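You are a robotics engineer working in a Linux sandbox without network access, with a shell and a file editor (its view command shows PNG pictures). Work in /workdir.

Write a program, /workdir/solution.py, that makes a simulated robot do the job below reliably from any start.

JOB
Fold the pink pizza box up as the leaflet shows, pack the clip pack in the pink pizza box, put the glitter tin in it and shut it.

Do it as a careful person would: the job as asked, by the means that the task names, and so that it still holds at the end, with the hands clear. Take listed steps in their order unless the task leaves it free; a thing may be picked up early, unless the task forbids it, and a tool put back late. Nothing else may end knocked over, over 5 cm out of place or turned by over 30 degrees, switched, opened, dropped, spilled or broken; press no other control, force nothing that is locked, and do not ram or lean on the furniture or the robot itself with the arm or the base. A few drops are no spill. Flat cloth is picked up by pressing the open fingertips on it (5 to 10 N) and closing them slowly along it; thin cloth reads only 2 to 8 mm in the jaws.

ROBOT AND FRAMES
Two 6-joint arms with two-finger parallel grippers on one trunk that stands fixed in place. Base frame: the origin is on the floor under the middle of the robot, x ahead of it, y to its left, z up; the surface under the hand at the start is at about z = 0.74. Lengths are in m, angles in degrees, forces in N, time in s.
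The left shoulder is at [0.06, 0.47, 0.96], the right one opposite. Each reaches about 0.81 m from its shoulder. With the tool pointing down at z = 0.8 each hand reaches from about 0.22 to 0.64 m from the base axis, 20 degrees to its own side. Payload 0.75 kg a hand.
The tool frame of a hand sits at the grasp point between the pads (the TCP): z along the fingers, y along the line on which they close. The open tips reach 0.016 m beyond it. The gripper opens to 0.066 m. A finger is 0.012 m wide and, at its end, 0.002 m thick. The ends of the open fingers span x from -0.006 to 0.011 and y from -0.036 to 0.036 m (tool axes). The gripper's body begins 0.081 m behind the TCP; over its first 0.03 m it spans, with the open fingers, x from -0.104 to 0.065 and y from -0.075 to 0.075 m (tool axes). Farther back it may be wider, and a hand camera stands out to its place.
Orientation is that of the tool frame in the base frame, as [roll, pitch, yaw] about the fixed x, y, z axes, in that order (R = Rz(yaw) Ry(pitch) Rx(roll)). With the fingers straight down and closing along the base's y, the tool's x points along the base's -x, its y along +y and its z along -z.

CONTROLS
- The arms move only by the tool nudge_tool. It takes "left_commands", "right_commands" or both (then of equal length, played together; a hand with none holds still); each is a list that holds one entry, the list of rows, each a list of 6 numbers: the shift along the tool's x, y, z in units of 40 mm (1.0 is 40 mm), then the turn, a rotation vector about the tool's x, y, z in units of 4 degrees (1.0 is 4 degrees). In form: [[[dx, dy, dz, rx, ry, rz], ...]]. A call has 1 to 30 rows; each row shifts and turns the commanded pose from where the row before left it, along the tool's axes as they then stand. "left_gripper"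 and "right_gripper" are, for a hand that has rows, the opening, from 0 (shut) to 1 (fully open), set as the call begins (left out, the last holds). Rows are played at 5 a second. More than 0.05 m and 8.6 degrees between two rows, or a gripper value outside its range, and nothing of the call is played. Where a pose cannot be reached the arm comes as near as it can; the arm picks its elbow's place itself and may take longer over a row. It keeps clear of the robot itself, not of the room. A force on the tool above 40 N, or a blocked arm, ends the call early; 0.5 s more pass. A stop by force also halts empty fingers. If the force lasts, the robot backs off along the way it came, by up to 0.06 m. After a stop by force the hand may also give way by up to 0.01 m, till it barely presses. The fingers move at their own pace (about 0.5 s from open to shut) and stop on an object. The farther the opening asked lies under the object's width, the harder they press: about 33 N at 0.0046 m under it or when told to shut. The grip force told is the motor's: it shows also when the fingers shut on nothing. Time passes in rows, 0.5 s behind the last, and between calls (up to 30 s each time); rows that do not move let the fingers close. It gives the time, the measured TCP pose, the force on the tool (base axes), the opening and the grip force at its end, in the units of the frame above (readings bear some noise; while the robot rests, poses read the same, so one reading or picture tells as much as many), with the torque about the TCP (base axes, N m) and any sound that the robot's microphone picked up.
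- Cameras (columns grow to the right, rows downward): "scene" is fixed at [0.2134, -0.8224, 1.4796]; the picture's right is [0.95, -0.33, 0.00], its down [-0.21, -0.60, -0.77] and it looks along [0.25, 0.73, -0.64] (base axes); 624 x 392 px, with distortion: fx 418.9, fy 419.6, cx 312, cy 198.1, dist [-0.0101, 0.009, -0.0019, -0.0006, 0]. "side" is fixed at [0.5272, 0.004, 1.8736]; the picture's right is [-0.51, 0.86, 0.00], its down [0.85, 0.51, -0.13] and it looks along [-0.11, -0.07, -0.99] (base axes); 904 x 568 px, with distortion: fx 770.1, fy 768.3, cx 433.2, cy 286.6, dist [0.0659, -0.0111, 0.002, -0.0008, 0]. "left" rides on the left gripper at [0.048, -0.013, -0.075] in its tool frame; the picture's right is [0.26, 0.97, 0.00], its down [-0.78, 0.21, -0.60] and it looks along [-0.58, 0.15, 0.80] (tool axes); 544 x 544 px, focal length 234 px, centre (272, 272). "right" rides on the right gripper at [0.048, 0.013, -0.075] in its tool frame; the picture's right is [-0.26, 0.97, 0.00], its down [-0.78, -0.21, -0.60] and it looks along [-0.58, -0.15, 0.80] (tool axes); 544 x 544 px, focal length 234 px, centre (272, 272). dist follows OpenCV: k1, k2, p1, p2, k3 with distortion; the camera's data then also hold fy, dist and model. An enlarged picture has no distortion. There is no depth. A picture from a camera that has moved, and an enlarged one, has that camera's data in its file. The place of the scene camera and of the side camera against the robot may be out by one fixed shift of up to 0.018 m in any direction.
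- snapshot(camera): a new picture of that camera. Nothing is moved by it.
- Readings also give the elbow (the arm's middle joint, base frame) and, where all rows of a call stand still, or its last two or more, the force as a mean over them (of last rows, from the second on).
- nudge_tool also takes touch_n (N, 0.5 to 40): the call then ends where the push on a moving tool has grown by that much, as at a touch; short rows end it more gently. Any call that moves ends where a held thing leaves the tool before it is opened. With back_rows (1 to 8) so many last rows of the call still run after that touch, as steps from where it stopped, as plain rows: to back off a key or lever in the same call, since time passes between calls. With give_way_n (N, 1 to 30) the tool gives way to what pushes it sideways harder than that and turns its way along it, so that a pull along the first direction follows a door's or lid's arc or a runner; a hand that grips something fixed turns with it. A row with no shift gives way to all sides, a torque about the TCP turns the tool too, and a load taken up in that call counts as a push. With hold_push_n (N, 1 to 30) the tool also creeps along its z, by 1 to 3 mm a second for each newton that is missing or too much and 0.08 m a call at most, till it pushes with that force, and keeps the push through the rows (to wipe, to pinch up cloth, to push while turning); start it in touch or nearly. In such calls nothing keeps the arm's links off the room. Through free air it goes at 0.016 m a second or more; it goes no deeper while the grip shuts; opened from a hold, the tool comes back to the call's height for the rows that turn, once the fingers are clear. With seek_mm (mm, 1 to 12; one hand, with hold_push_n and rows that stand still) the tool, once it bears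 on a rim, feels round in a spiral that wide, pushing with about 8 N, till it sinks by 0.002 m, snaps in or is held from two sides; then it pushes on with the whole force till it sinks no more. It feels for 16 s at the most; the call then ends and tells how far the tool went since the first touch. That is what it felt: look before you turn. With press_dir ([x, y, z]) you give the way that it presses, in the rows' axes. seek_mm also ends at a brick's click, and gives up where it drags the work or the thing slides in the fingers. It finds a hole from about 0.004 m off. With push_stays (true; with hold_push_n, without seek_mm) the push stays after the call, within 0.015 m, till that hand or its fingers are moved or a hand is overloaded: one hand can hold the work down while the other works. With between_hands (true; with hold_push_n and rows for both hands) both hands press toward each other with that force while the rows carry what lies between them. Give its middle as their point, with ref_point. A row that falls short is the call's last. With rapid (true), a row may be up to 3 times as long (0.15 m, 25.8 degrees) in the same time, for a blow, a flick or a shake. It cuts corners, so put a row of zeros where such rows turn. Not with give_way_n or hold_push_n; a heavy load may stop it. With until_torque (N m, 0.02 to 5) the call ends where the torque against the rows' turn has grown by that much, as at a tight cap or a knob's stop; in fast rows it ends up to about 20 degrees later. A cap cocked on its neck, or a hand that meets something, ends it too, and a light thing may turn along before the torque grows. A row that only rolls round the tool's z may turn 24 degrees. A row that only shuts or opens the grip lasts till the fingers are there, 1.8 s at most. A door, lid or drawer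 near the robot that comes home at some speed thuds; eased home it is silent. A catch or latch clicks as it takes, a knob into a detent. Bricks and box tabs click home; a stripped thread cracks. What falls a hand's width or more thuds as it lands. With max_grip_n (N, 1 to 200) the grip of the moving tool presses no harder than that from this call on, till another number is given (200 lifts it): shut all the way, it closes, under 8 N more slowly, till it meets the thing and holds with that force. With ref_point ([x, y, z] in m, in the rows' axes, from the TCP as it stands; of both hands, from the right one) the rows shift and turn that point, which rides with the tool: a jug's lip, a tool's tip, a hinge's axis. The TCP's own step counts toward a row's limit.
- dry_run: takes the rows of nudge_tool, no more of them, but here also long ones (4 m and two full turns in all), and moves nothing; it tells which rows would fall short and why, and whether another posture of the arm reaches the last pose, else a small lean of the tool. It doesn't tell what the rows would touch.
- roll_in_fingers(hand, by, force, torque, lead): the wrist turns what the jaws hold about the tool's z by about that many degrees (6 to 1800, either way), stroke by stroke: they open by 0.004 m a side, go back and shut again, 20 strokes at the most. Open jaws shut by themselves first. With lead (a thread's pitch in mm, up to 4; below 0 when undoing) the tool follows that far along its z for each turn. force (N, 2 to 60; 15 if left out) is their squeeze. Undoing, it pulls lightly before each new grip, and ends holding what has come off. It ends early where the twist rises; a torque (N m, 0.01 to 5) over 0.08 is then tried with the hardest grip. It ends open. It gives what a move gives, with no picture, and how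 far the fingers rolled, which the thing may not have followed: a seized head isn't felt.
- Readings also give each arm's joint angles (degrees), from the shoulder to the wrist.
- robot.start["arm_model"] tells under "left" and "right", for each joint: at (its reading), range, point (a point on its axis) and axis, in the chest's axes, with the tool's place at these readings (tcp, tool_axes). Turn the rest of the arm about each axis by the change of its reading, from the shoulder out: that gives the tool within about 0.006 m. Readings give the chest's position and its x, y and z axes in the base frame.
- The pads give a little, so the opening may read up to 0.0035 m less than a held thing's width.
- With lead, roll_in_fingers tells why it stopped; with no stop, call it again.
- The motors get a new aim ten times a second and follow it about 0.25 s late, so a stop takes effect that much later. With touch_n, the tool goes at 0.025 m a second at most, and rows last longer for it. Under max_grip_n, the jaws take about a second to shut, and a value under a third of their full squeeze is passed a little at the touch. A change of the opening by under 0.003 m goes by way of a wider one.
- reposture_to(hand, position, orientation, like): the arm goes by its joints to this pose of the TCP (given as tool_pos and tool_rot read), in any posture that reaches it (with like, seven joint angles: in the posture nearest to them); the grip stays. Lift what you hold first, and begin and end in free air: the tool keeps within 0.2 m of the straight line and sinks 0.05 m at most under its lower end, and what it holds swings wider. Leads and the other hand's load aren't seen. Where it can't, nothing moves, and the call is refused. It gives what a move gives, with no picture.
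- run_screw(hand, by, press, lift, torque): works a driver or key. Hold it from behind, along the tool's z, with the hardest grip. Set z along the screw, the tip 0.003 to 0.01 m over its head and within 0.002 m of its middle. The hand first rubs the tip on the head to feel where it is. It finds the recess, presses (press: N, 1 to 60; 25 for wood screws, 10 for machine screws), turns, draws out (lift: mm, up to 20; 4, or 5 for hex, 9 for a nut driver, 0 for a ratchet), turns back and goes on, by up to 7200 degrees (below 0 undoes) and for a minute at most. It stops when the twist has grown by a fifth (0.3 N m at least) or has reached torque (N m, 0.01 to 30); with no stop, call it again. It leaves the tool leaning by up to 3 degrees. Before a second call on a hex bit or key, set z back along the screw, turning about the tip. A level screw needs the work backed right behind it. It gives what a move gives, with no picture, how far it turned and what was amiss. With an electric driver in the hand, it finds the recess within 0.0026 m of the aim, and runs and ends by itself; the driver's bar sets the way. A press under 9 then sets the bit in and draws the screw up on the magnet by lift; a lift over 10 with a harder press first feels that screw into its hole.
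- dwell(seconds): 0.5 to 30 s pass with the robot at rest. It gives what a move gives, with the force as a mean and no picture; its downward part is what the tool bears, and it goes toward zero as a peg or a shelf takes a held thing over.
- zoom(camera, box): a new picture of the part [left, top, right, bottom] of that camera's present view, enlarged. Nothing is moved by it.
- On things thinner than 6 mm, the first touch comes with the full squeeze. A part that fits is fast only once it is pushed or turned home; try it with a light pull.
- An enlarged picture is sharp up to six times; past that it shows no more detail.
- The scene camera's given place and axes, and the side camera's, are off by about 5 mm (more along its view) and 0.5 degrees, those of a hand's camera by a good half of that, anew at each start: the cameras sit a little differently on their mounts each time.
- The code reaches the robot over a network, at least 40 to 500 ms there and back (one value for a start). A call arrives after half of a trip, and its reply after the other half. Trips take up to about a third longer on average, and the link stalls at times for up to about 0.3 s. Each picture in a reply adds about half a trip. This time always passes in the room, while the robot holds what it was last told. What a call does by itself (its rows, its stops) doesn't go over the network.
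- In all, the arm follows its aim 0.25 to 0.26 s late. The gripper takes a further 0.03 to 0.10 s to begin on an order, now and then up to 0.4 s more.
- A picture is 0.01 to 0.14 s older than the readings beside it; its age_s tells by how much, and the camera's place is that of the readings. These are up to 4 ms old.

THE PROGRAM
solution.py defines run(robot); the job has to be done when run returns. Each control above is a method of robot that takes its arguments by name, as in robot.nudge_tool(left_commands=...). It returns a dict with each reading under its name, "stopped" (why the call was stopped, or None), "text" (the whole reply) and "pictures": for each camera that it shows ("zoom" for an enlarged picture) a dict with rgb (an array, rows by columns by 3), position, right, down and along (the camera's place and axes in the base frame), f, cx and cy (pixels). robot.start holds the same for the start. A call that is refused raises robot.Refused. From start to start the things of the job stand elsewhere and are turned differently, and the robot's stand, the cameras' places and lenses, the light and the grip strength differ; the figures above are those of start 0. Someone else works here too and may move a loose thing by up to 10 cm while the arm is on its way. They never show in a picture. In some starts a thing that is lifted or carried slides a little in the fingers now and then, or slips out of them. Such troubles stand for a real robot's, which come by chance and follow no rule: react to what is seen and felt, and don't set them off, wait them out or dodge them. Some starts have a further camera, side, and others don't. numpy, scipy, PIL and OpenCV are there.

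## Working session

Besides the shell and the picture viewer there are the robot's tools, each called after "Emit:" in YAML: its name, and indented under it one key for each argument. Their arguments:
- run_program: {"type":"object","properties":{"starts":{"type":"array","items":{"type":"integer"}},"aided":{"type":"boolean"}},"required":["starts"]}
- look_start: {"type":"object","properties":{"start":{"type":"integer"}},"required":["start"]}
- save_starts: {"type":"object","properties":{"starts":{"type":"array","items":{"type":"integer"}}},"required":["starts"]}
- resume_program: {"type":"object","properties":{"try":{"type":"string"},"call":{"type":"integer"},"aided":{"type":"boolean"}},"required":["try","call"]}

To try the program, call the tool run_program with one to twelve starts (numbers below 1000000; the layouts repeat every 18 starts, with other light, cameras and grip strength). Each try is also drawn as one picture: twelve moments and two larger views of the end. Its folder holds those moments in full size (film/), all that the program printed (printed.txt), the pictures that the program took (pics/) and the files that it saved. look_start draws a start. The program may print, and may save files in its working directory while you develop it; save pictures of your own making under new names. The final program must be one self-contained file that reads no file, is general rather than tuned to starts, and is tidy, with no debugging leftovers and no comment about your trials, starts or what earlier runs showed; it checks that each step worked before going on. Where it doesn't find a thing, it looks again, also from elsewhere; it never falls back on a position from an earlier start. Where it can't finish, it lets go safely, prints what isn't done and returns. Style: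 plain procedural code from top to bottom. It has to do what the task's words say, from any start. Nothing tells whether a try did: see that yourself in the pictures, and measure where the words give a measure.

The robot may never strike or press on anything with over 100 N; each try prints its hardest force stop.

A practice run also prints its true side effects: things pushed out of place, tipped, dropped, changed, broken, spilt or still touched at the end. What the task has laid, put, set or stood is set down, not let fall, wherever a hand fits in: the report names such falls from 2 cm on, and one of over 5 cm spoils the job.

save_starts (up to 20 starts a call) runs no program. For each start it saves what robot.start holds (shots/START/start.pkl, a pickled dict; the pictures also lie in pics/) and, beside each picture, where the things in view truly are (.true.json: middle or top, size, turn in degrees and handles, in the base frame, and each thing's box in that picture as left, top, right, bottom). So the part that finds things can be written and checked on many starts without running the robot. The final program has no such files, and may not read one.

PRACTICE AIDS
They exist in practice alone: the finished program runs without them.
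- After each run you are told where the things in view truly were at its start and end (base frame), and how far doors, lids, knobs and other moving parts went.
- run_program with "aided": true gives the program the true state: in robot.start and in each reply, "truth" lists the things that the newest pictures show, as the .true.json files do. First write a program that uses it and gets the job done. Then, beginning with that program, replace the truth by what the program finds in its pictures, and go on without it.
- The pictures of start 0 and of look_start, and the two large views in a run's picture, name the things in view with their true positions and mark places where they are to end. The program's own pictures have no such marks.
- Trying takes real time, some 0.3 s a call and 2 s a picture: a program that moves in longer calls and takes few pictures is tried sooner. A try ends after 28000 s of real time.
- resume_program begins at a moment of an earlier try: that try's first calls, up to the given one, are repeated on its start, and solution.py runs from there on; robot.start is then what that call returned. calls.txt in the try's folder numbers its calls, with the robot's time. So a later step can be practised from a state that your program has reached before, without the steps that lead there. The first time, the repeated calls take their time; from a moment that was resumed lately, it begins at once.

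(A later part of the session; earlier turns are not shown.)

```bash
cd /workdir && sed -n 1,330p src/moves.py
```

```text
# Balls that cover the gripper's body, cameras and wrist: x, y, z from the fingertips and radius.
BULK = np.array([[0, 60, -102, 27], [0, -60, -102, 27], [0, 0, -90, 38], [42, 0, -100, 28], [-65, 0, -132, 33],
                 [-103, 0, -132, 33], [-5, 0, -160, 48], [0, 0, -216, 48], [0, 0, -45, 36]]) / 1000
# Tilt and roll of the hand, for one view of the box after the other.
BOX_VIEWS = [(27, 0), (15, 70), (15, -70), (35, 110), (35, -110)]


def room(hand, pose):
    """The least gap between the hand's body and the other hand, the table or the robot's stand."""
    mine, theirs, radii = *(BULK[:, :3] @ R.T + p for p, R in (pose, aimed(other(hand)))), BULK[:, 3]
    between = np.linalg.norm(mine[:, None] - theirs, axis=2) - radii[:, None] - radii
    stand = np.maximum(mine[:, 0] - 0.168, mine[:, 2] - 0.9) - radii
    return min(between.min() - 0.015, stand.min(), (mine[:-1, 2] - radii[:-1]).min() - TABLE + 0.01)


def easiest(hand, choices, shared=None, least=-1.0):
    """Of several lists of poses, each with a cost, the one that suits the arm best."""
    best, chosen = least, None
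    for poses, cost in sorted(choices, key=lambda choice: choice[1]):
        score = min(1, min(room(hand, pose) for pose in poses[:shared]) / 0.015) - cost
        if score > best:
            score = min(score, ease(hand, poses[::max(1, len(poses) // 4)] + poses[-1:]) - cost)
        if score > best:
            best, chosen = score, poses
    if chosen is None:
        raise Setback('the %s hand cannot reach its work' % hand)
    return chosen


def lifted(pose, height):
    return np.array([pose[0][0], pose[0][1], max(pose[0][2], TABLE + height)]), pose[1]


def shifted(pose, shift):
    return pose[0] + shift, pose[1]


def is_over(hand, pose, distance, angle):
    p, R = aimed(hand)
    return np.linalg.norm((p - pose[0])[:2]) < distance and np.degrees(np.linalg.norm(turn_of(R.T @ pose[1]))) < angle


def from_shoulder(hand, point):
    return np.linalg.norm((point - ARM[hand]['points'][1])[:2])


def tip_down(R):
    """How far the lowest corner of the fingertips lies under their middle."""
    return 0.001 * abs(R[2, 2]) + 0.005 * abs(R[2, 0]) + 0.002 * abs(R[2, 1])


def rise(hand, height):
    """Take the load off the tips and lift them to this height over the table."""
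    for _ in range(3):
        if aimed(hand)[0][2] < TABLE + height - 0.005:
            top = lifted(aimed(hand), height)
            poses = [shifted(top, -radial(hand, top[0]) * back) for back in (0, 0.01, 0.02, 0.04, 0.07)]
            top = next((pose for pose in poses if joints_for(hand, pose, ARM[hand]['aim'])[1] < 0.0005), poses[-1])
            move(hand, [top], step=0.025, push=NO_PUSH)


def fly(hand, pose, height=0.11):
    """Bring the hand through free air to this height over a pose."""
    rise(hand, height)
    q = posture(hand, lifted(pose, height))
    if q is None:
        raise Setback('the %s hand cannot reach its work' % hand)
    jump(hand, q)


def open_jaws(hand):
    if ARM[hand]['width'] < OPEN - 0.006:
        move(hand, [aimed(hand)], grip=OPEN, max_grip_n=200)


def release(hand, height=0.11):
    """Set down what the hand holds, let go of it and lift the hand clear."""
    arm = ARM[hand]
    if arm['way down']:
        move(hand, arm['way down'], step=0.015)
    if arm['width'] > arm['grip'] + 0.001:
        pose = aimed(hand)
        move(hand, [pose], grip=0.03 if arm['holds'] == 'front' and WORLD['clicked'] else OPEN, max_grip_n=200, push=NO_PUSH)
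        move(hand, [shifted(pose, -pose[1][:, 2] * 0.035)])
    arm.update({'holds': None, 'way down': []})
    rise(hand, height)


def park(hand):
    release(hand)
    point = np.array([0.33, SIDE[hand] * 0.3 - 0.1, TABLE + 0.18])
    fly(hand, (point, leaning(hand, point, 15)), max(0.11, box_height() + 0.07))


def box_view(hand, u, v, view):
    """Pose from which the hand looks at this point of the box, or None if it has no room there."""
    R = leaning(hand, at(u, v, 0), *view)
    pose = (at(u, v, 0) + R[:, 2] * max(0.178, box_height() + 0.08) / R[2, 2], R)
    return pose if ease(hand, [pose]) >= -1 and room(hand, pose) >= -0.01 else None


def look(hand, u, v, *groups, here=False):
    """See how the box lies about this point of it: from where the hand is if asked, then from one view after the other."""
    before, shots = BOX['pose'], []
    for view in [None] * here + BOX_VIEWS:
        if view:
            pose = box_view(hand, u, v, view)
            if pose is None:
                continue
            if not is_over(hand, pose, 0.012, 5) or aimed(hand)[0][2] < pose[0][2] - 0.01:
                fly(hand, pose, pose[0][2] - TABLE - 0.06)
        open_jaws(hand)
        shots.append(take_picture(hand))
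        if update_box(shots[-1], groups, 0.005):
            break
    else:
        if shots:
            BOX['pose'] = search(shots)
        if not any(update_box(shot, groups, 0.01) for shot in shots):
            BOX['pose'] = before
            raise Setback('the box is not seen clearly')
    if np.linalg.norm((BOX['pose'] - before) * [1, 1, 0.2]) > 0.035 and ARM[other(hand)]['holds']:
        raise Setback('the box has moved')


def stand_on(hand, point, R, force):
    """Press the open fingertips on flat card or on the table."""
    pose = (point + EZ * tip_down(R), R)
    fly(hand, pose)
    ARM[hand]['holds'] = 'floor'
    move(hand, [shifted(pose, EZ * 0.015), shifted(pose, EZ * 0.005), pose], step=0.03, grip=OPEN, max_grip_n=200)
    move(hand, [pose], push=[0, 0, -0.5 * force])
    move(hand, [pose], push=[0, 0, -np.clip(1.5 * force + 3 - ARM[hand]['force'][2], 0.2 * force, force + 4)])
    if true_pose(hand)[0][2] > pose[0][2] + 0.015:
        raise Setback('the %s hand came down on something else' % hand)


def pin(hand, v, lean):
    """Hold the blank still with the open fingertips, the hand leaning out of the other one's way."""
    choices = [([(at(u, v, 3), leaning(hand, at(u, v, 3), tilt, 0, skew))], abs(skew + SIDE[hand] * 25) / 200 + abs(tilt - lean) / 100 + u / 200)
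               for u in (0, 25, 50) for tilt in (25, 35, 45) for skew in (0, 25, -25)]
    stand_on(hand, *easiest(hand, choices)[0], 22)


def wall_grasps(wall):
    """Ways of taking a wall between the fingers from above, each with a cost; they lean with a wall that is only half up."""
    if wall == 'front':
        return [((at(u, 103.2, 30), tool_axes(way(tilt, 0, -1), way(side, 0, 0))), tilt + abs(u) / 200)
                for u in (0, -30) for tilt in (0, 0.15, 0.3, 0.45) for side in (1, -1)]
    angle = np.radians(BOX['angles'][wall])
    point = at(SIGNS[wall] * (101.5 + max(0, 49 * np.cos(angle) - 12)), -35, np.clip(49 * np.sin(angle) - 14, 22, 32))
    lean = np.clip(2 * (66 - BOX['angles'][wall]), 0, 30)
    return [((point, about(way(0, SIGNS[wall], 0), lean * part) @ tool_axes(way(0, tilt, -1), way(0, -1, 0))),
             abs(tilt - 0.6) + lean * (1 - part) / 20) for tilt in (0.7, 0.6, 0.45, 0.3) for part in (1, 0.5, 0)]


def check_hold(hand):
    thin, thick = {'near': (1, 10), 'far': (1, 10), 'front': (6, 13)}.get(ARM[hand]['holds'], (43, 57))
    if not thin < 1000 * ARM[hand]['width'] < thick:
        raise Setback('the %s hand has no hold on the %s' % (hand, ARM[hand]['holds']))


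def hold_wall(hand, wall, press, *goals):
    """Hold the box by a wall, slide it to the first of these poses and press it on the table there."""
    if ARM[hand]['holds'] != wall:
        release(hand, 0.09)
        pose = easiest(hand, [([pose] + [carried(pose, goal) for goal in goals], cost) for pose, cost in wall_grasps(wall)])[0]
        fly(hand, pose, 0.09)
        move(hand, [shifted(pose, -pose[1][:, 2] * 0.035), pose], grip=0.05, max_grip_n=200)
        ARM[hand]['holds'] = wall
        move(hand, [pose], grip=0, max_grip_n=30, rest=2)
    check_hold(hand)
    if wall in SIGNS and BOX['angles'][wall] > 80:
        BOX['angles'][wall] = 88
    pose = carried(aimed(hand), goals[0])
    if not is_over(hand, pose, 0.006, 2):
        move(hand, [pose], twist=4, push=NO_PUSH, rest=1)
        BOX['pose'] = np.array(goals[0], float)
        check_hold(hand)
    move(hand, [aimed(hand)], push=[0, 0, -press])


# Creasing a flat-lying flap: one fingertip stands on the card while the other one carries the flap's edge up and over.

TOP_ROLL = 40.0
# From this angle on, a wall can be gripped to slide the box to a better place.
HALF_UP = {'far': 38, 'near': 50}
# Extra roll, which lifts the outer fingertip, for one try at a flat flap after the other.
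PINCH_ROLLS = [0, 1.3, 0, -1, 2.3]


def jaws(inner, out, R, roll, width):
    """Pose with the inner fingertip at a point and the tool rolled about it, so that the outer fingertip lifts."""
    spin = about(cross(out, EZ), roll)
    return inner + spin @ out * width / 2, spin @ R


def stroke_plan(length, rest, inset, goal):
    """Flap angle, roll and opening, degree by degree, while the outer finger carries a flap's edge round its hinge."""
    steps, depth = [], length * np.sin(np.radians(rest))
    for angle in np.arange(rest, goal + 1):
        x, z = inset + length * np.cos(np.radians(angle)), length * np.sin(np.radians(angle))
        roll = np.degrees(np.arctan2(z, x) - np.arcsin(min(1, depth / np.hypot(x, z))))
        roll = min(TOP_ROLL, max(roll, TOP_ROLL * (angle - rest) / max(100 - rest, 35), steps[-1][1] if steps else 0))
        width = x * np.cos(np.radians(roll)) + z * np.sin(np.radians(roll))
        if width < 0.002:
            break
        if angle - roll > 90:
            width = inset * np.sin(np.radians(angle)) / np.sin(np.radians(angle - roll))
        steps.append((angle, roll, width))
        if roll == TOP_ROLL and angle < 84:
            break
    return np.array(steps)


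def stroke_tool(hand, inner, out, steps, least):
    """The tool's orientation, as upright as the arm's reach allows, for a stroke."""
    along, choices = cross(EZ, out), []
    some = [(0, 0, 0), (0, -2, steps[0, 2])] + list(steps[::8]) + [steps[-1]]
    for tilt in (0, 0.08, -0.08, 0.15, -0.15, 0.3, -0.3, 0.45, -0.45):
        for side in (1, -1):
            R = tool_axes(along * tilt - EZ, along * side)
            choices.append(([jaws(inner, out, R, roll, width) for _, roll, width in some],
                            abs(tilt) * (3 if steps[0, 0] < 5 else 1) + 0.2 * (R[:, 0] @ aimed(hand)[1][:, 0] < 0)))
    return easiest(hand, choices, least=least)[0][1]


def bear(hand, inner, out, R, width, force):
    """Stand the inner fingertip on the card; gives the push to ask for so that it presses with this force."""
    move(hand, [jaws(inner + EZ * height, out, R, -2, width) for height in (0.052, 0.012)], step=0.022, twist=7.5,
         grip=width, max_grip_n=200)
    move(hand, [jaws(inner + EZ * height, out, R, -2, width) for height in (0.005, 0.001, 0, 0)], push=np.outer([0, 0, -8, -15], EZ))
    if true_pose(hand)[0][2] > inner[2] + 0.015:
        raise Setback('the %s hand came down on the flap' % hand)
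    return float(np.clip(18 + force - ARM[hand]['force'][2], 8, force + 5))


def first_stroke(hand, hinge, out, R, length, force):
    """Pinch a flap that lies flat on the table by its edge, and lift it."""
    inner, width = hinge - out * 0.012 + EZ * (0.003 + tip_down(R)), 0.012 + length
    press = bear(hand, inner, out, R, min(OPEN, width + 0.009), force)
    slid = (true_pose(hand)[0] - aimed(hand)[0]) @ out
    inner, width = inner + out * 0.002, width - 0.002
    follow(hand, [jaws(inner, out, R, roll, width) for roll in (-2, -2, -4.2, -4.2, -2.4, -2.4)],
           [-EZ * press - out * pull for pull in (0, 0, 0, 4, 8, 10)], grip=width - slid - 0.005, max_grip_n=8)
    follow(hand, [jaws(inner, out, R, roll, width - 0.002) for roll in np.linspace(0, 33, 7)[1:]],
           [-EZ * press - out * 10], grip=length - 0.003, max_grip_n=10)
    ease_off(hand, inner, out, R)


def stroke(hand, inner, out, R, steps, force):
    """Bend a flap that already stands off the table farther, by rolling the hand and closing the jaws."""
    press = bear(hand, inner, out, R, min(OPEN, steps[0, 2] + 0.009), force)
    if move(hand, [jaws(inner, out, R, -2, steps[0, 2])], grip=steps[0, 2] - (0.016 if steps[0, 0] < 12 else 0.008),
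            push=[0, 0, -press], max_grip_n=12, rest=2):
        shift, done = max(ARM[hand]['width'] - steps[0, 2] - 0.002, -0.005), 0
        rolled = int(np.argmax(steps[:, 1] > steps[-1, 1] - 0.1))
        for end in np.linspace(rolled, len(steps) - 1, 1 + int(np.ceil((len(steps) - rolled - 4) / 28))).astype(int):
            rows = np.linspace(done, end, 3 if done else 7).astype(int)[1:]
            poses, width = [jaws(inner, out, R, steps[k, 1], steps[k, 2] + shift) for k in rows], steps[end, 2] + shift
            if not move(hand, poses, twist=8.4, grip=min(ARM[hand]['grip'], width - 0.006), max_grip_n=15):
                break
            if ARM[hand]['width'] > width + 0.005:
                break
            done = end
    ease_off(hand, inner, out, R)


def ease_off(hand, inner, out, R):
    """Take the load off the rolled fingers, open them and lift them clear."""
    roll, width = np.degrees(np.arcsin(true_pose(hand)[1][:, 2] @ out)), ARM[hand]['width']
    count = 1 + int((OPEN - width) / np.interp(from_shoulder(hand, inner), [0.3, 0.45], [0.02, OPEN]))
    inner = inner + EZ * 0.002
    move(hand, [jaws(inner, out, R, roll, width)], push=[0, 0, -8], max_grip_n=6)
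    for part in np.arange(1, count + 1) / count:
        opening = width + (OPEN - width) * part
        move(hand, [jaws(inner, out, R, roll * (1 - 0.4 * part), opening)], step=0.04, twist=8.4, grip=opening)
    for _ in range(2):
        if move(hand, [jaws(inner + EZ * 0.006, out, R, roll * 0.4, OPEN), jaws(inner + EZ * 0.048, out, R, 0, OPEN)],
                step=0.03, twist=8.4, push=NO_PUSH, grip=OPEN, max_grip_n=200):
            break
    rise(hand, 0.13)


def crease(hand, name, spot, goal, bend):
    """Bend a flap, stroke by stroke, until it stays at the goal angle. False if it stands, but is out of reach."""
    point, axis, outline = PANELS[name][1:]
    outward = np.array([-axis[1], axis[0]])
    length, place = max((np.array(outline) - point) @ outward) / 1000, np.array(point) + spot * np.abs(axis)
    force = 25 if 'wing' in name else np.interp(from_shoulder(hand, at(*place, 0)), [0.25, 0.45], [24, 29])
    rolls = cycle(PINCH_ROLLS[name == 'far wing':])
    for count in range(18):
        rest, out, overloads = max(0, BOX['angles'][name]), way(*outward, 0), WORLD['overloads']
        if rest > goal:
            return True
        flat = rest < (5 if count % 3 else 9)
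        inset = 0.009 if flat else min(0.058 - length * np.cos(np.radians(rest)), length + (0.002 if name in SIGNS else -0.004))
        steps = stroke_plan(length, 0, inset, 38) if flat else stroke_plan(length, rest, inset, min(176, bend))
        stands = rest > HALF_UP.get(name, 90)
        try:
            R = stroke_tool(hand, at(*place, 3) - out * inset, out, steps, 0.3 if stands else -1)
        except Setback:
            if not stands:
                raise
            return False
        drift = np.linalg.norm(true_pose(hand)[0] - aimed(hand)[0])
        if not count or drift > 0.012 or not is_over(hand, (at(*place, 0), R), 0.06, 25):
            fly(hand, (at(*place, 0), R), 0.13)
        if count and flat:
            first_stroke(hand, at(*place, 0), out, about(cross(out, EZ), next(rolls)) @ R, length, force)
        elif count:
            stroke(hand, at(*place, 3) - out * inset + EZ * tip_down(R), out, R, steps, force - 4 * (rest > 12))
            bend += 4 * (rest > 55)
        force = max(21, force - 2 * (WORLD['overloads'] > overloads))
        loose = [swing(name, 0, 108)] + [swing(ear, -60, 0) for ear in family(name)[1:] if rest > 25]
        look(hand, *place, *(loose if count or not flat else []), here=True)
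    raise Setback('the %s does not stay up' % name)


def against(point, normal, R, depth):
    """Pose at which the shut fingers touch a point from behind the normal, this far up from their tips."""
    n = unit(R.T @ normal * [1, 1, 0])
    reach = abs(n[1]) * (0.002 + 0.41 * depth) + abs(n[0]) * (0.005 + (0.2 if n[0] > 0 else 0.38) * depth)
    return point + R @ (EZ * depth - n * reach), R


def fold_ear(hand, side, end, bend):
    """Sweep an ear round its hinge with the shut fingertips."""
```

```bash
cd /workdir && sed -n 330,640p src/moves.py
```

```text
    """Sweep an ear round its hinge with the shut fingertips."""
    ear, point = '%s %s ear' % (side, end), np.array([SIGNS[side] * 149, 138 if end == 'front' else -138, 0])
    angles = np.r_[BOX['angles'][ear] - 22, np.linspace(BOX['angles'][ear], bend, 11)]
    edge = [on(ear, point, {ear: angle}) for angle in angles]
    normals = [unit(on(ear, point + EZ, {ear: angle}) - place) for angle, place in zip(angles, edge)]
    choices = []
    for tilt in (0, 8, 16, 24, 32, 40):
        for skew in (0, 35, -35):
            for roll in (0, 60, -60, 120, -120):
                R = leaning(hand, edge[5], tilt, roll, skew)
                choices.append(([against(place, normal, R, 0.022) for place, normal in zip(edge, normals)], tilt / 60))
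    poses = easiest(hand, choices)
    fly(hand, poses[0], 0.08)
    move(hand, poses[:1], step=0.025, grip=0, max_grip_n=200)
    if true_pose(hand)[0][2] > poses[0][0][2] + 0.012:
        raise Setback('the %s hand came down on the %s' % (hand, ear))
    follow(hand, poses[1:], [normal * angle / 80 for angle, normal in zip(angles, normals)][1:], rest=1)
    move(hand, [poses[-3], lifted(poses[-5], 0.09)], step=0.025, push=NO_PUSH)


# The front wall, and the inner wall that rolls down over the ears.

# The leading fingertip's v and z, the tool's roll, the opening and the downward force, as the inner wall is rolled down.
ROLL_PATH = [(100, 91, -38.5, 50, 1), (87, 84, -38.5, 50, 2.4), (81, 76, -40, 50, 3.4), (78, 68, -32.5, 50, 3.4),
             (88, 61, -38, 28, 6), (88, 44, -35, 28, 10), (74.5, 39, -9.4, 40, 3.4), (77, 27, 3, 34, 3.4), (80, 18, -1, 29, 2)]
LOCKED = {'front': 89.5, 'top': 81, 'inner': 98}
FRONT_GUESSES = [LOCKED] + [{'front': front, 'top': top, 'inner': inner} for front in range(0, 71, 7)
                            for top, inner in ((1, 1), (10, 5), (22, 10), (42, 10), (42, 35), (43, 62)) if front > 25 or top < 20]


def wall_point(distance, front, bend):
    """Point on the outside of the inner wall, and its inward normal, with the front wall and the roll at these angles."""
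    angles = {'front': front, 'top': bend / 2, 'inner': bend / 2}
    point = on('inner', (0, 162.4 + distance, 0), angles)
    return point, unit(on('inner', (0, 162.4 + distance, 1), angles) - point)


def swung(pose, pivot, axis, angle):
    return pivot + about(axis, angle) @ (pose[0] - pivot), about(axis, angle) @ pose[1]


def raise_front(hand):
    """While the other hand lifts the blank by its far wall, get under the front wall; then bend it up."""
    points, choices, helper = [wall_point(33, front, 13) for front in (13, 24, 36, 48, 60, 72, 82)], [], other(hand)
    for skew in (0, 15, -15, 30):
        out = about(EZ, skew) @ way(0, -1, 0)
        places = [at(40, 228, 17), at(40, 200, 15)] + [point - normal * 0.004 + way(0.04, 0, 0) for point, normal in points]
        choices.append(([(place, tool_axes(out - EZ * 1.1, -out)) for place in places], abs(skew) / 100))
    poses, held = easiest(hand, choices), aimed(helper)
    fly(hand, poses[0], 0.06)
    ARM[helper]['way down'] = [held]
    move(helper, [shifted(swung(held, at(-101.5, 0, 0), way(0, -1, 0), 10), EZ * 0.012)], step=0.012, twist=3, push=NO_PUSH)
    check_hold(helper)
    move(hand, poses[:2], step=0.015, grip=0, max_grip_n=200, rest=1)
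    move(helper, [held], step=0.012, twist=3)
    ARM[helper]['way down'] = []
    move(helper, [held], push=[0, 0, -12])
    follow(hand, poses[2:], [normal * 1.5 for _, normal in points], rest=1)
    move(hand, [poses[-3], poses[-4], shifted(poses[-4], way(0, 0.03, 0.03))], step=0.025, push=NO_PUSH)


def roll_front(hand):
    """One fingertip brings the inner wall over the ears and down while the other one stays before the front wall."""
    front, bend = BOX['angles']['front'], BOX['angles']['top'] + BOX['angles']['inner']
    if bend < 60:
        stages = [(wall_point(40, angle, max(bend, least))[0], -38.5, 0.05) for angle, least in np.linspace((front, 0), (66, 24), 3)]
        path = ROLL_PATH
    else:
        stages = [(on('front', (0, 146, 0), {'front': angle}) + way(0, -0.046, 0.042), -42, 0.062) for angle in np.linspace(front, 86, 5)]
        path = ROLL_PATH[4:]
    stages += [(at(0, v, z), roll, width / 1000) for v, z, roll, width, _ in path]
    choices = []
    for side in (1, -1):
        for tilt in (0, 0.15, 0.3, 0.45):
            R = tool_axes(way(tilt, 0, -1), way(side, 0, 0))
            poses = [jaws(lead, way(0, 1, 0), R, roll, width) for lead, roll, width in stages]
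            choices.append(([shifted(poses[0], way(0, 0.022, 0))] + poses + [(at(0, 102, 12), R)], tilt))
    poses = easiest(hand, choices)
    fly(hand, shifted(poses[0], way(0, 0.015, 0)), 0.12)
    move(hand, poses[:1], grip=stages[0][2], max_grip_n=200)
    follow(hand, poses[1:6], [way(0, -0.4 * k, -0.15 * k * k * (bend < 60)) for k in range(5)], rest=1)
    for pose, (_, _, _, width, force) in zip(poses[6:-1], ROLL_PATH[-len(poses[6:-1]):]):
        move(hand, [pose], step=0.008, twist=5, grip=width / 1000, push=way(0, -1.2, -force))
        if true_pose(hand)[0][2] > pose[0][2] + 0.016:
            raise Setback('the inner wall does not go down')
    seat_tabs(hand, poses[-1][1])


def seat_tabs(hand, R):
    """Squeeze the foot of the rolled wall, rocking the fingers so that the tabs ride over the floor and drop in."""
    def pose(roll, width):
        return jaws(at(0, 108, 12), way(0, -1, 0), R, roll, width)

    ARM[hand]['holds'] = 'front'
    move(hand, [pose(-3, 0.022)], grip=0, max_grip_n=200, push=NO_PUSH, rest=2)
    for roll in (7, -5, 10, -6, 12, -8, 14, -9, 14, -10):
        move(hand, [pose(roll, ARM[hand]['width'])], twist=4, rest=1)
        if roll < 0 and (ARM[hand]['width'] < 0.0096 or WORLD['clicked']):
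            break
    move(hand, [pose(-5, ARM[hand]['width'])], max_grip_n=8, push=[0, 0, -8], rest=1)
    check_hold(hand)
    BOX['angles'].update(LOCKED, **{side + ' front ear': 90 for side in SIGNS})


def press_tabs(hand):
    """While the other hand holds the rolled wall flat and leans aside, press on its top until the tabs click home."""
    def on_top(v, R):
        return at(85, v, 54) + R @ (np.clip(R[2] * 5, -1, 1) * [0.005, 0.002, 0]), R

    helper, choices = other(hand), []
    release(hand)
    held = aimed(helper)
    move(helper, easiest(helper, [([swung(held, held[0], way(0, 1, 0), -lean)], -lean / 60) for lean in (29, 15, 0)]), twist=4)
    for tilt in (45, 50, 55):
        for bearing in (20, 30, 40, 55):
            for roll in (0, 30, -30):
                out = about(EZ, bearing) @ way(0, 1, 0)
                pose = on_top(102, tool_axes(out * np.tan(np.radians(tilt)) - EZ, -out) @ about(EZ, roll))
                choices.append(([pose, shifted(pose, way(0, -0.02, 0.03))], tilt / 100 + abs(roll) / 200))
    R = easiest(hand, choices)[0][1]
    fly(hand, on_top(50, R))
    look(hand, 0, 0, here=True)
    fly(hand, on_top(70, R), 0.09)
    for v, force in ((101.5, 20), (99.5, 22), (103.5, 26), (101.5, 26)):
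        top = on_top(v, R)
        move(hand, [shifted(top, EZ * 0.012), top], grip=0, max_grip_n=200)
        move(hand, [top, top, top], push=[0, 0, -force], rest=1)
        move(hand, [top, shifted(top, EZ * 0.015)], push=NO_PUSH)
        if WORLD['clicked']:
            break
    move(hand, [lifted(on_top(30, R), 0.11)])


# The back wall and the lid.

# Distance from the lid's hinge, angle of the back wall and of the lid, tilt of the tool, forward and downward force.
LID_PATH = [(120, 60, 28, 50, 1, 0), (60, 64, 24, 50, 2, 0), (24, 68, 20, 50, 2, 0), (24, 80, 22, 50, 2, 0),
            (24, 91, 27, 48, 3, 1), (25, 92, 42, 44, 3, 4), (30, 91, 54, 40, 3, 4), (50, 90, 62, 36, 3, 3),
            (80, 90, 67, 32, 2, 2), (115, 90, 71, 30, 1, 1.5), (150, 90, 74, 30, 1, 1), (150, 90, 84, 30, 0, 2),
            (160, 90, 90, 30, 0, 10)]
OPEN_LID_GUESSES = [{'back': back, 'lid': lid} for back in range(0, 61, 5) for lid in (-10, -2, 6, 14) if back + lid > -3]
LID_GUESSES = ([{'lid': lid, 'back': 89} for lid in (90, 86, 82, 78, 74, 70, 64, 58, 50)]
               + [{'lid': lid, 'back': back} for back in range(20, 81, 10) for lid in range(0, 61, 10)])


def lid_point(distance, back, lid):
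    """Point on the outside of the lid, and its inward normal, with the back wall and the lid at these angles."""
    angles = {'back': back, 'lid': lid}
    point = on('lid', (0, -155.8 - distance, 0), angles)
    return point, unit(on('lid', (0, -155.8 - distance, 1), angles) - point)


def lid_poses(hand, back, lid, path):
    """Poses of the shut fingertips: two that lead behind the lid, those that bring it to the path, and the path's."""
    if back + lid < 60:
        edge = 244 if BOX['angles']['flap'] < 12 else 203
        states = [(edge - 18, *angles, 50) for angles in np.linspace((back, lid), (55, 30), 5)[1:]]
        under = lid_point(edge, back, lid)[0] + way(0, 0.012, -0.022)
        entry = [under - way(0, 0.045, 0), under]
    else:
        states, (point, normal) = [], lid_point(120, back, lid)
        entry = [point - normal * 0.05, point - normal * 0.01]
    states += path
    places, choices = entry + [point - normal * 0.004 for point, normal in (lid_point(*state[:3]) for state in states)], []
    for skew in (0, -20, -40):
        out = about(EZ, skew) @ way(0, 1, 0)
        choices.append(([(place, tool_axes(out * np.tan(np.radians(state[3])) - EZ, out))
                         for place, state in zip(places, states[:1] * 2 + states)], -skew / 100))
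    return easiest(hand, choices, max(2, len(places) - 7))


def raise_back(hand):
    """While the other hand tips the box by its front wall, get under the lid; then push the back wall upright."""
    poses, helper = lid_poses(hand, 13, 7, LID_PATH[:5]), other(hand)
    start, held = shifted(poses[0], way(0, -0.03, 0)), aimed(helper)
    fly(hand, start, 0.12)
    ARM[helper]['way down'] = [held]
    move(helper, [swung(held, at(0, 108, 0), way(-1, 0, 0), 27)], twist=3.5, push=NO_PUSH, rest=2)
    check_hold(helper)
    move(hand, [start, shifted(poses[1], way(0, 0.02, 0))], grip=0, max_grip_n=200)
    move(helper, [held], twist=3.5)
    ARM[helper]['way down'] = []
    move(helper, [held], push=[0, 0, -8])
    move(hand, poses[2:10], step=0.03)
    move(hand, poses[10:], step=0.008, push=way(0, 3, -1), rest=1)
    move(hand, poses[-2:4:-1] + [shifted(poses[5], way(0, -0.13, 0))], step=0.025, push=NO_PUSH)
    rise(hand, 0.25)


def lay_lid_down(hand):
    """Press the open lid on the table, where its wings and flap can be creased."""
    stand_on(hand, at(0, -220, 3), leaning(hand, at(0, -220, 3), 0), 15)
    release(hand)
    look(hand, 0, -200, OPEN_LID_GUESSES)
    if BOX['angles']['back'] + BOX['angles']['lid'] > 5:
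        raise Setback('the lid does not stay on the table')
    BOX['angles'].update(back=0, lid=0)


def backstop(hand):
    """Stand the open fingertips on the table before the front wall, so that the box cannot slide forward."""
    choices = [([(at(0, 115, 0), tool_axes(way(lean, -np.tan(np.radians(tilt)), -1), way(0, 1, 0)))], abs(tilt - 38) / 50 + abs(lean))
               for tilt in (30, 38, 46) for lean in (0, -0.1, 0.1)]
    stand_on(hand, *easiest(hand, choices)[0], 10)


def shut_lid(hand):
    """Push the lid over from behind, near its hinge first, while the other hand guides the flap in; then press it down."""
    back, lid, helper = BOX['angles']['back'], BOX['angles']['lid'], other(hand)
    path = [state for state in LID_PATH[:-3] if state[1] + state[2] > back + lid] + LID_PATH[-3:]
    poses, pushed = lid_poses(hand, back, lid, path), path[-9:]
    fly(hand, poses[0], max(0.25, box_height() + 0.05))
    move(hand, poses[:-len(pushed)], step=0.03, grip=0, max_grip_n=200)
    for pose, state in zip(poses[-len(pushed):-2], pushed):
        arrived = move(hand, [pose], step=0.012, push=way(0, state[4], -state[5]))
        if not arrived or np.linalg.norm(true_pose(hand)[0] - pose[0]) > 0.022:
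            move(hand, [poses[-len(pushed)], poses[0]], push=NO_PUSH)
            raise Setback('the lid sticks on its way')
    R = aimed(helper)[1]
    move(helper, [(at(0, 118, 30), R), (at(0, 138, 50), R)], step=0.025, push=NO_PUSH)
    move(helper, [(at(0, 138, 69), R)], grip=0)
    move(helper, [(at(0, 91, 69), R)], step=0.012)
    move(hand, [poses[-2]], step=0.008, push=[0, 0, -path[-2][5]], rest=1)
    move(helper, [(at(0, 140, 80), R)])
    move(hand, [poses[-1]], step=0.008, push=[0, 0, -path[-1][5]], rest=2)
    move(hand, [lifted(poses[-1], 0.075)], step=0.008, push=[0, 0, 0])


# The goods.

# Where the fingertips stand (x, y) and the bearing of the camera's side, for one view of the table after the other.
TABLE_VIEWS = [(0.44, 0.4, 90), (0.33, 0.2, 130), (0.52, 0.26, 110), (0.3, 0.48, 120), (0.36, 0.04, 110), (0.45, 0.55, 90)]


def locate(hand, name, packed=False):
    """The middle and the heading of a thing, wherever it lies in the box or on this hand's side of the table."""
    inside, outside = [(box_view(hand, 0, 20, view), at(0, 0, 0), 0.13) for view in BOX_VIEWS[:3]], []
    for x, y, bearing in TABLE_VIEWS:
        side, point = about(EZ, bearing) @ EX, np.array([x, y, TABLE + 0.26])
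        outside.append(((point, tool_axes(-side * 0.15 - EZ, side)), point - side * 0.08, 0.33))
    for pose, centre, radius in inside + outside if packed else outside[:2] + inside + outside[2:]:
        if pose:
            fly(hand, pose)
            open_jaws(hand)
            found = find_good(take_picture(hand), name, centre, radius)
            if found:
                return found
    raise Setback('the %s is not found' % name)


def near_wall(point):
    u, v, _ = np.abs((point - at(0, 0, 0)) @ turn([0, 0, BOX['pose'][2]]))
    return abs(max(u - 0.101, v - 0.104)) < 0.012


def carry_poses(hand, centre, headings, spots):
    """Where the hand takes a thing, lifts it, has it over the box and sets it down."""
    choices = []
    for tilt in (0, 0.15, 0.3, 0.45, 0.6):
        for heading in headings:
            for u, v, turned in spots:
                along, ahead = about(EZ, heading) @ EX, about(EZ, turned) @ way(1, 0, 0)
                for side in (1, -1):
                    take = (centre + EZ * 0.011, tool_axes(along * tilt - EZ, along * side))
                    put = (at(u, v, 8), tool_axes(ahead * tilt - EZ, ahead * side))
                    cramped = any(near_wall(centre + take[1][:, 1] * finger) for finger in (-0.036, 0.036))
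                    choices.append(([take, lifted(take, 0.078), lifted(put, 0.078), put], tilt + cramped))
    return easiest(hand, choices)


def stow(hand, name, headings, spots):
    """Carry a thing into the box and set it down at one of these spots; gives where it then lies (u, v in mm)."""
    before, (centre, heading) = np.zeros(3), locate(hand, name)
    for _ in range(6):
        take, over, above, put = carry_poses(hand, centre, headings(heading), spots)
        if not is_over(hand, take, 0.015, 10) or aimed(hand)[0][2] > TABLE + 0.12:
            fly(hand, take)
        if np.linalg.norm(centre - before) < 0.012:
            break
        before, (centre, heading) = centre, find_good(take_picture(hand), name, centre, 0.13) or locate(hand, name)
    else:
        raise Setback('the %s does not stay in one place' % name)
    move(hand, [lifted(take, 0.05), take], step=0.015, rest=1)
    if true_pose(hand)[0][2] > take[0][2] + 0.006:
        raise Setback('the fingers did not get down beside the %s' % name)
    ARM[hand]['holds'] = name
    move(hand, [take], grip=0, max_grip_n=25, rest=3)
    check_hold(hand)
    for pose, way_down in ((over, [take]), (above, [over, take]), (put, [above, over, take])):
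        arrived = move(hand, [pose], step=0.015 if pose is put else 0.025, twist=8, rest=1)
        ARM[hand]['way down'] = way_down if ARM[hand]['width'] > 0.04 else []
        check_hold(hand)
        if not arrived or true_pose(hand)[0][2] > pose[0][2] + 0.017:
            raise Setback('the %s met something on its way' % name)
    ARM[hand]['way down'] = []
    release(hand)
    found = find_good(take_picture(hand), name, put[0], 0.13, 0.35)
    centre, heading = found if found and np.linalg.norm((found[0] - put[0])[:2]) < 0.015 else locate(hand, name, packed=True)
    corners = np.array([(a, b, 0) for a in (1, -1) for b in (1, -1)]) * np.r_[GOODS[name][0], 0] @ about(EZ, heading).T
    corners = (corners + 1000 * (centre - at(0, 0, 0))) @ turn([0, 0, BOX['pose'][2]])
    if np.abs(corners[:, :2]).max() > 90:
        raise Setback('the %s does not lie well inside the box' % name)
    return corners[:, :2].mean(0)
```

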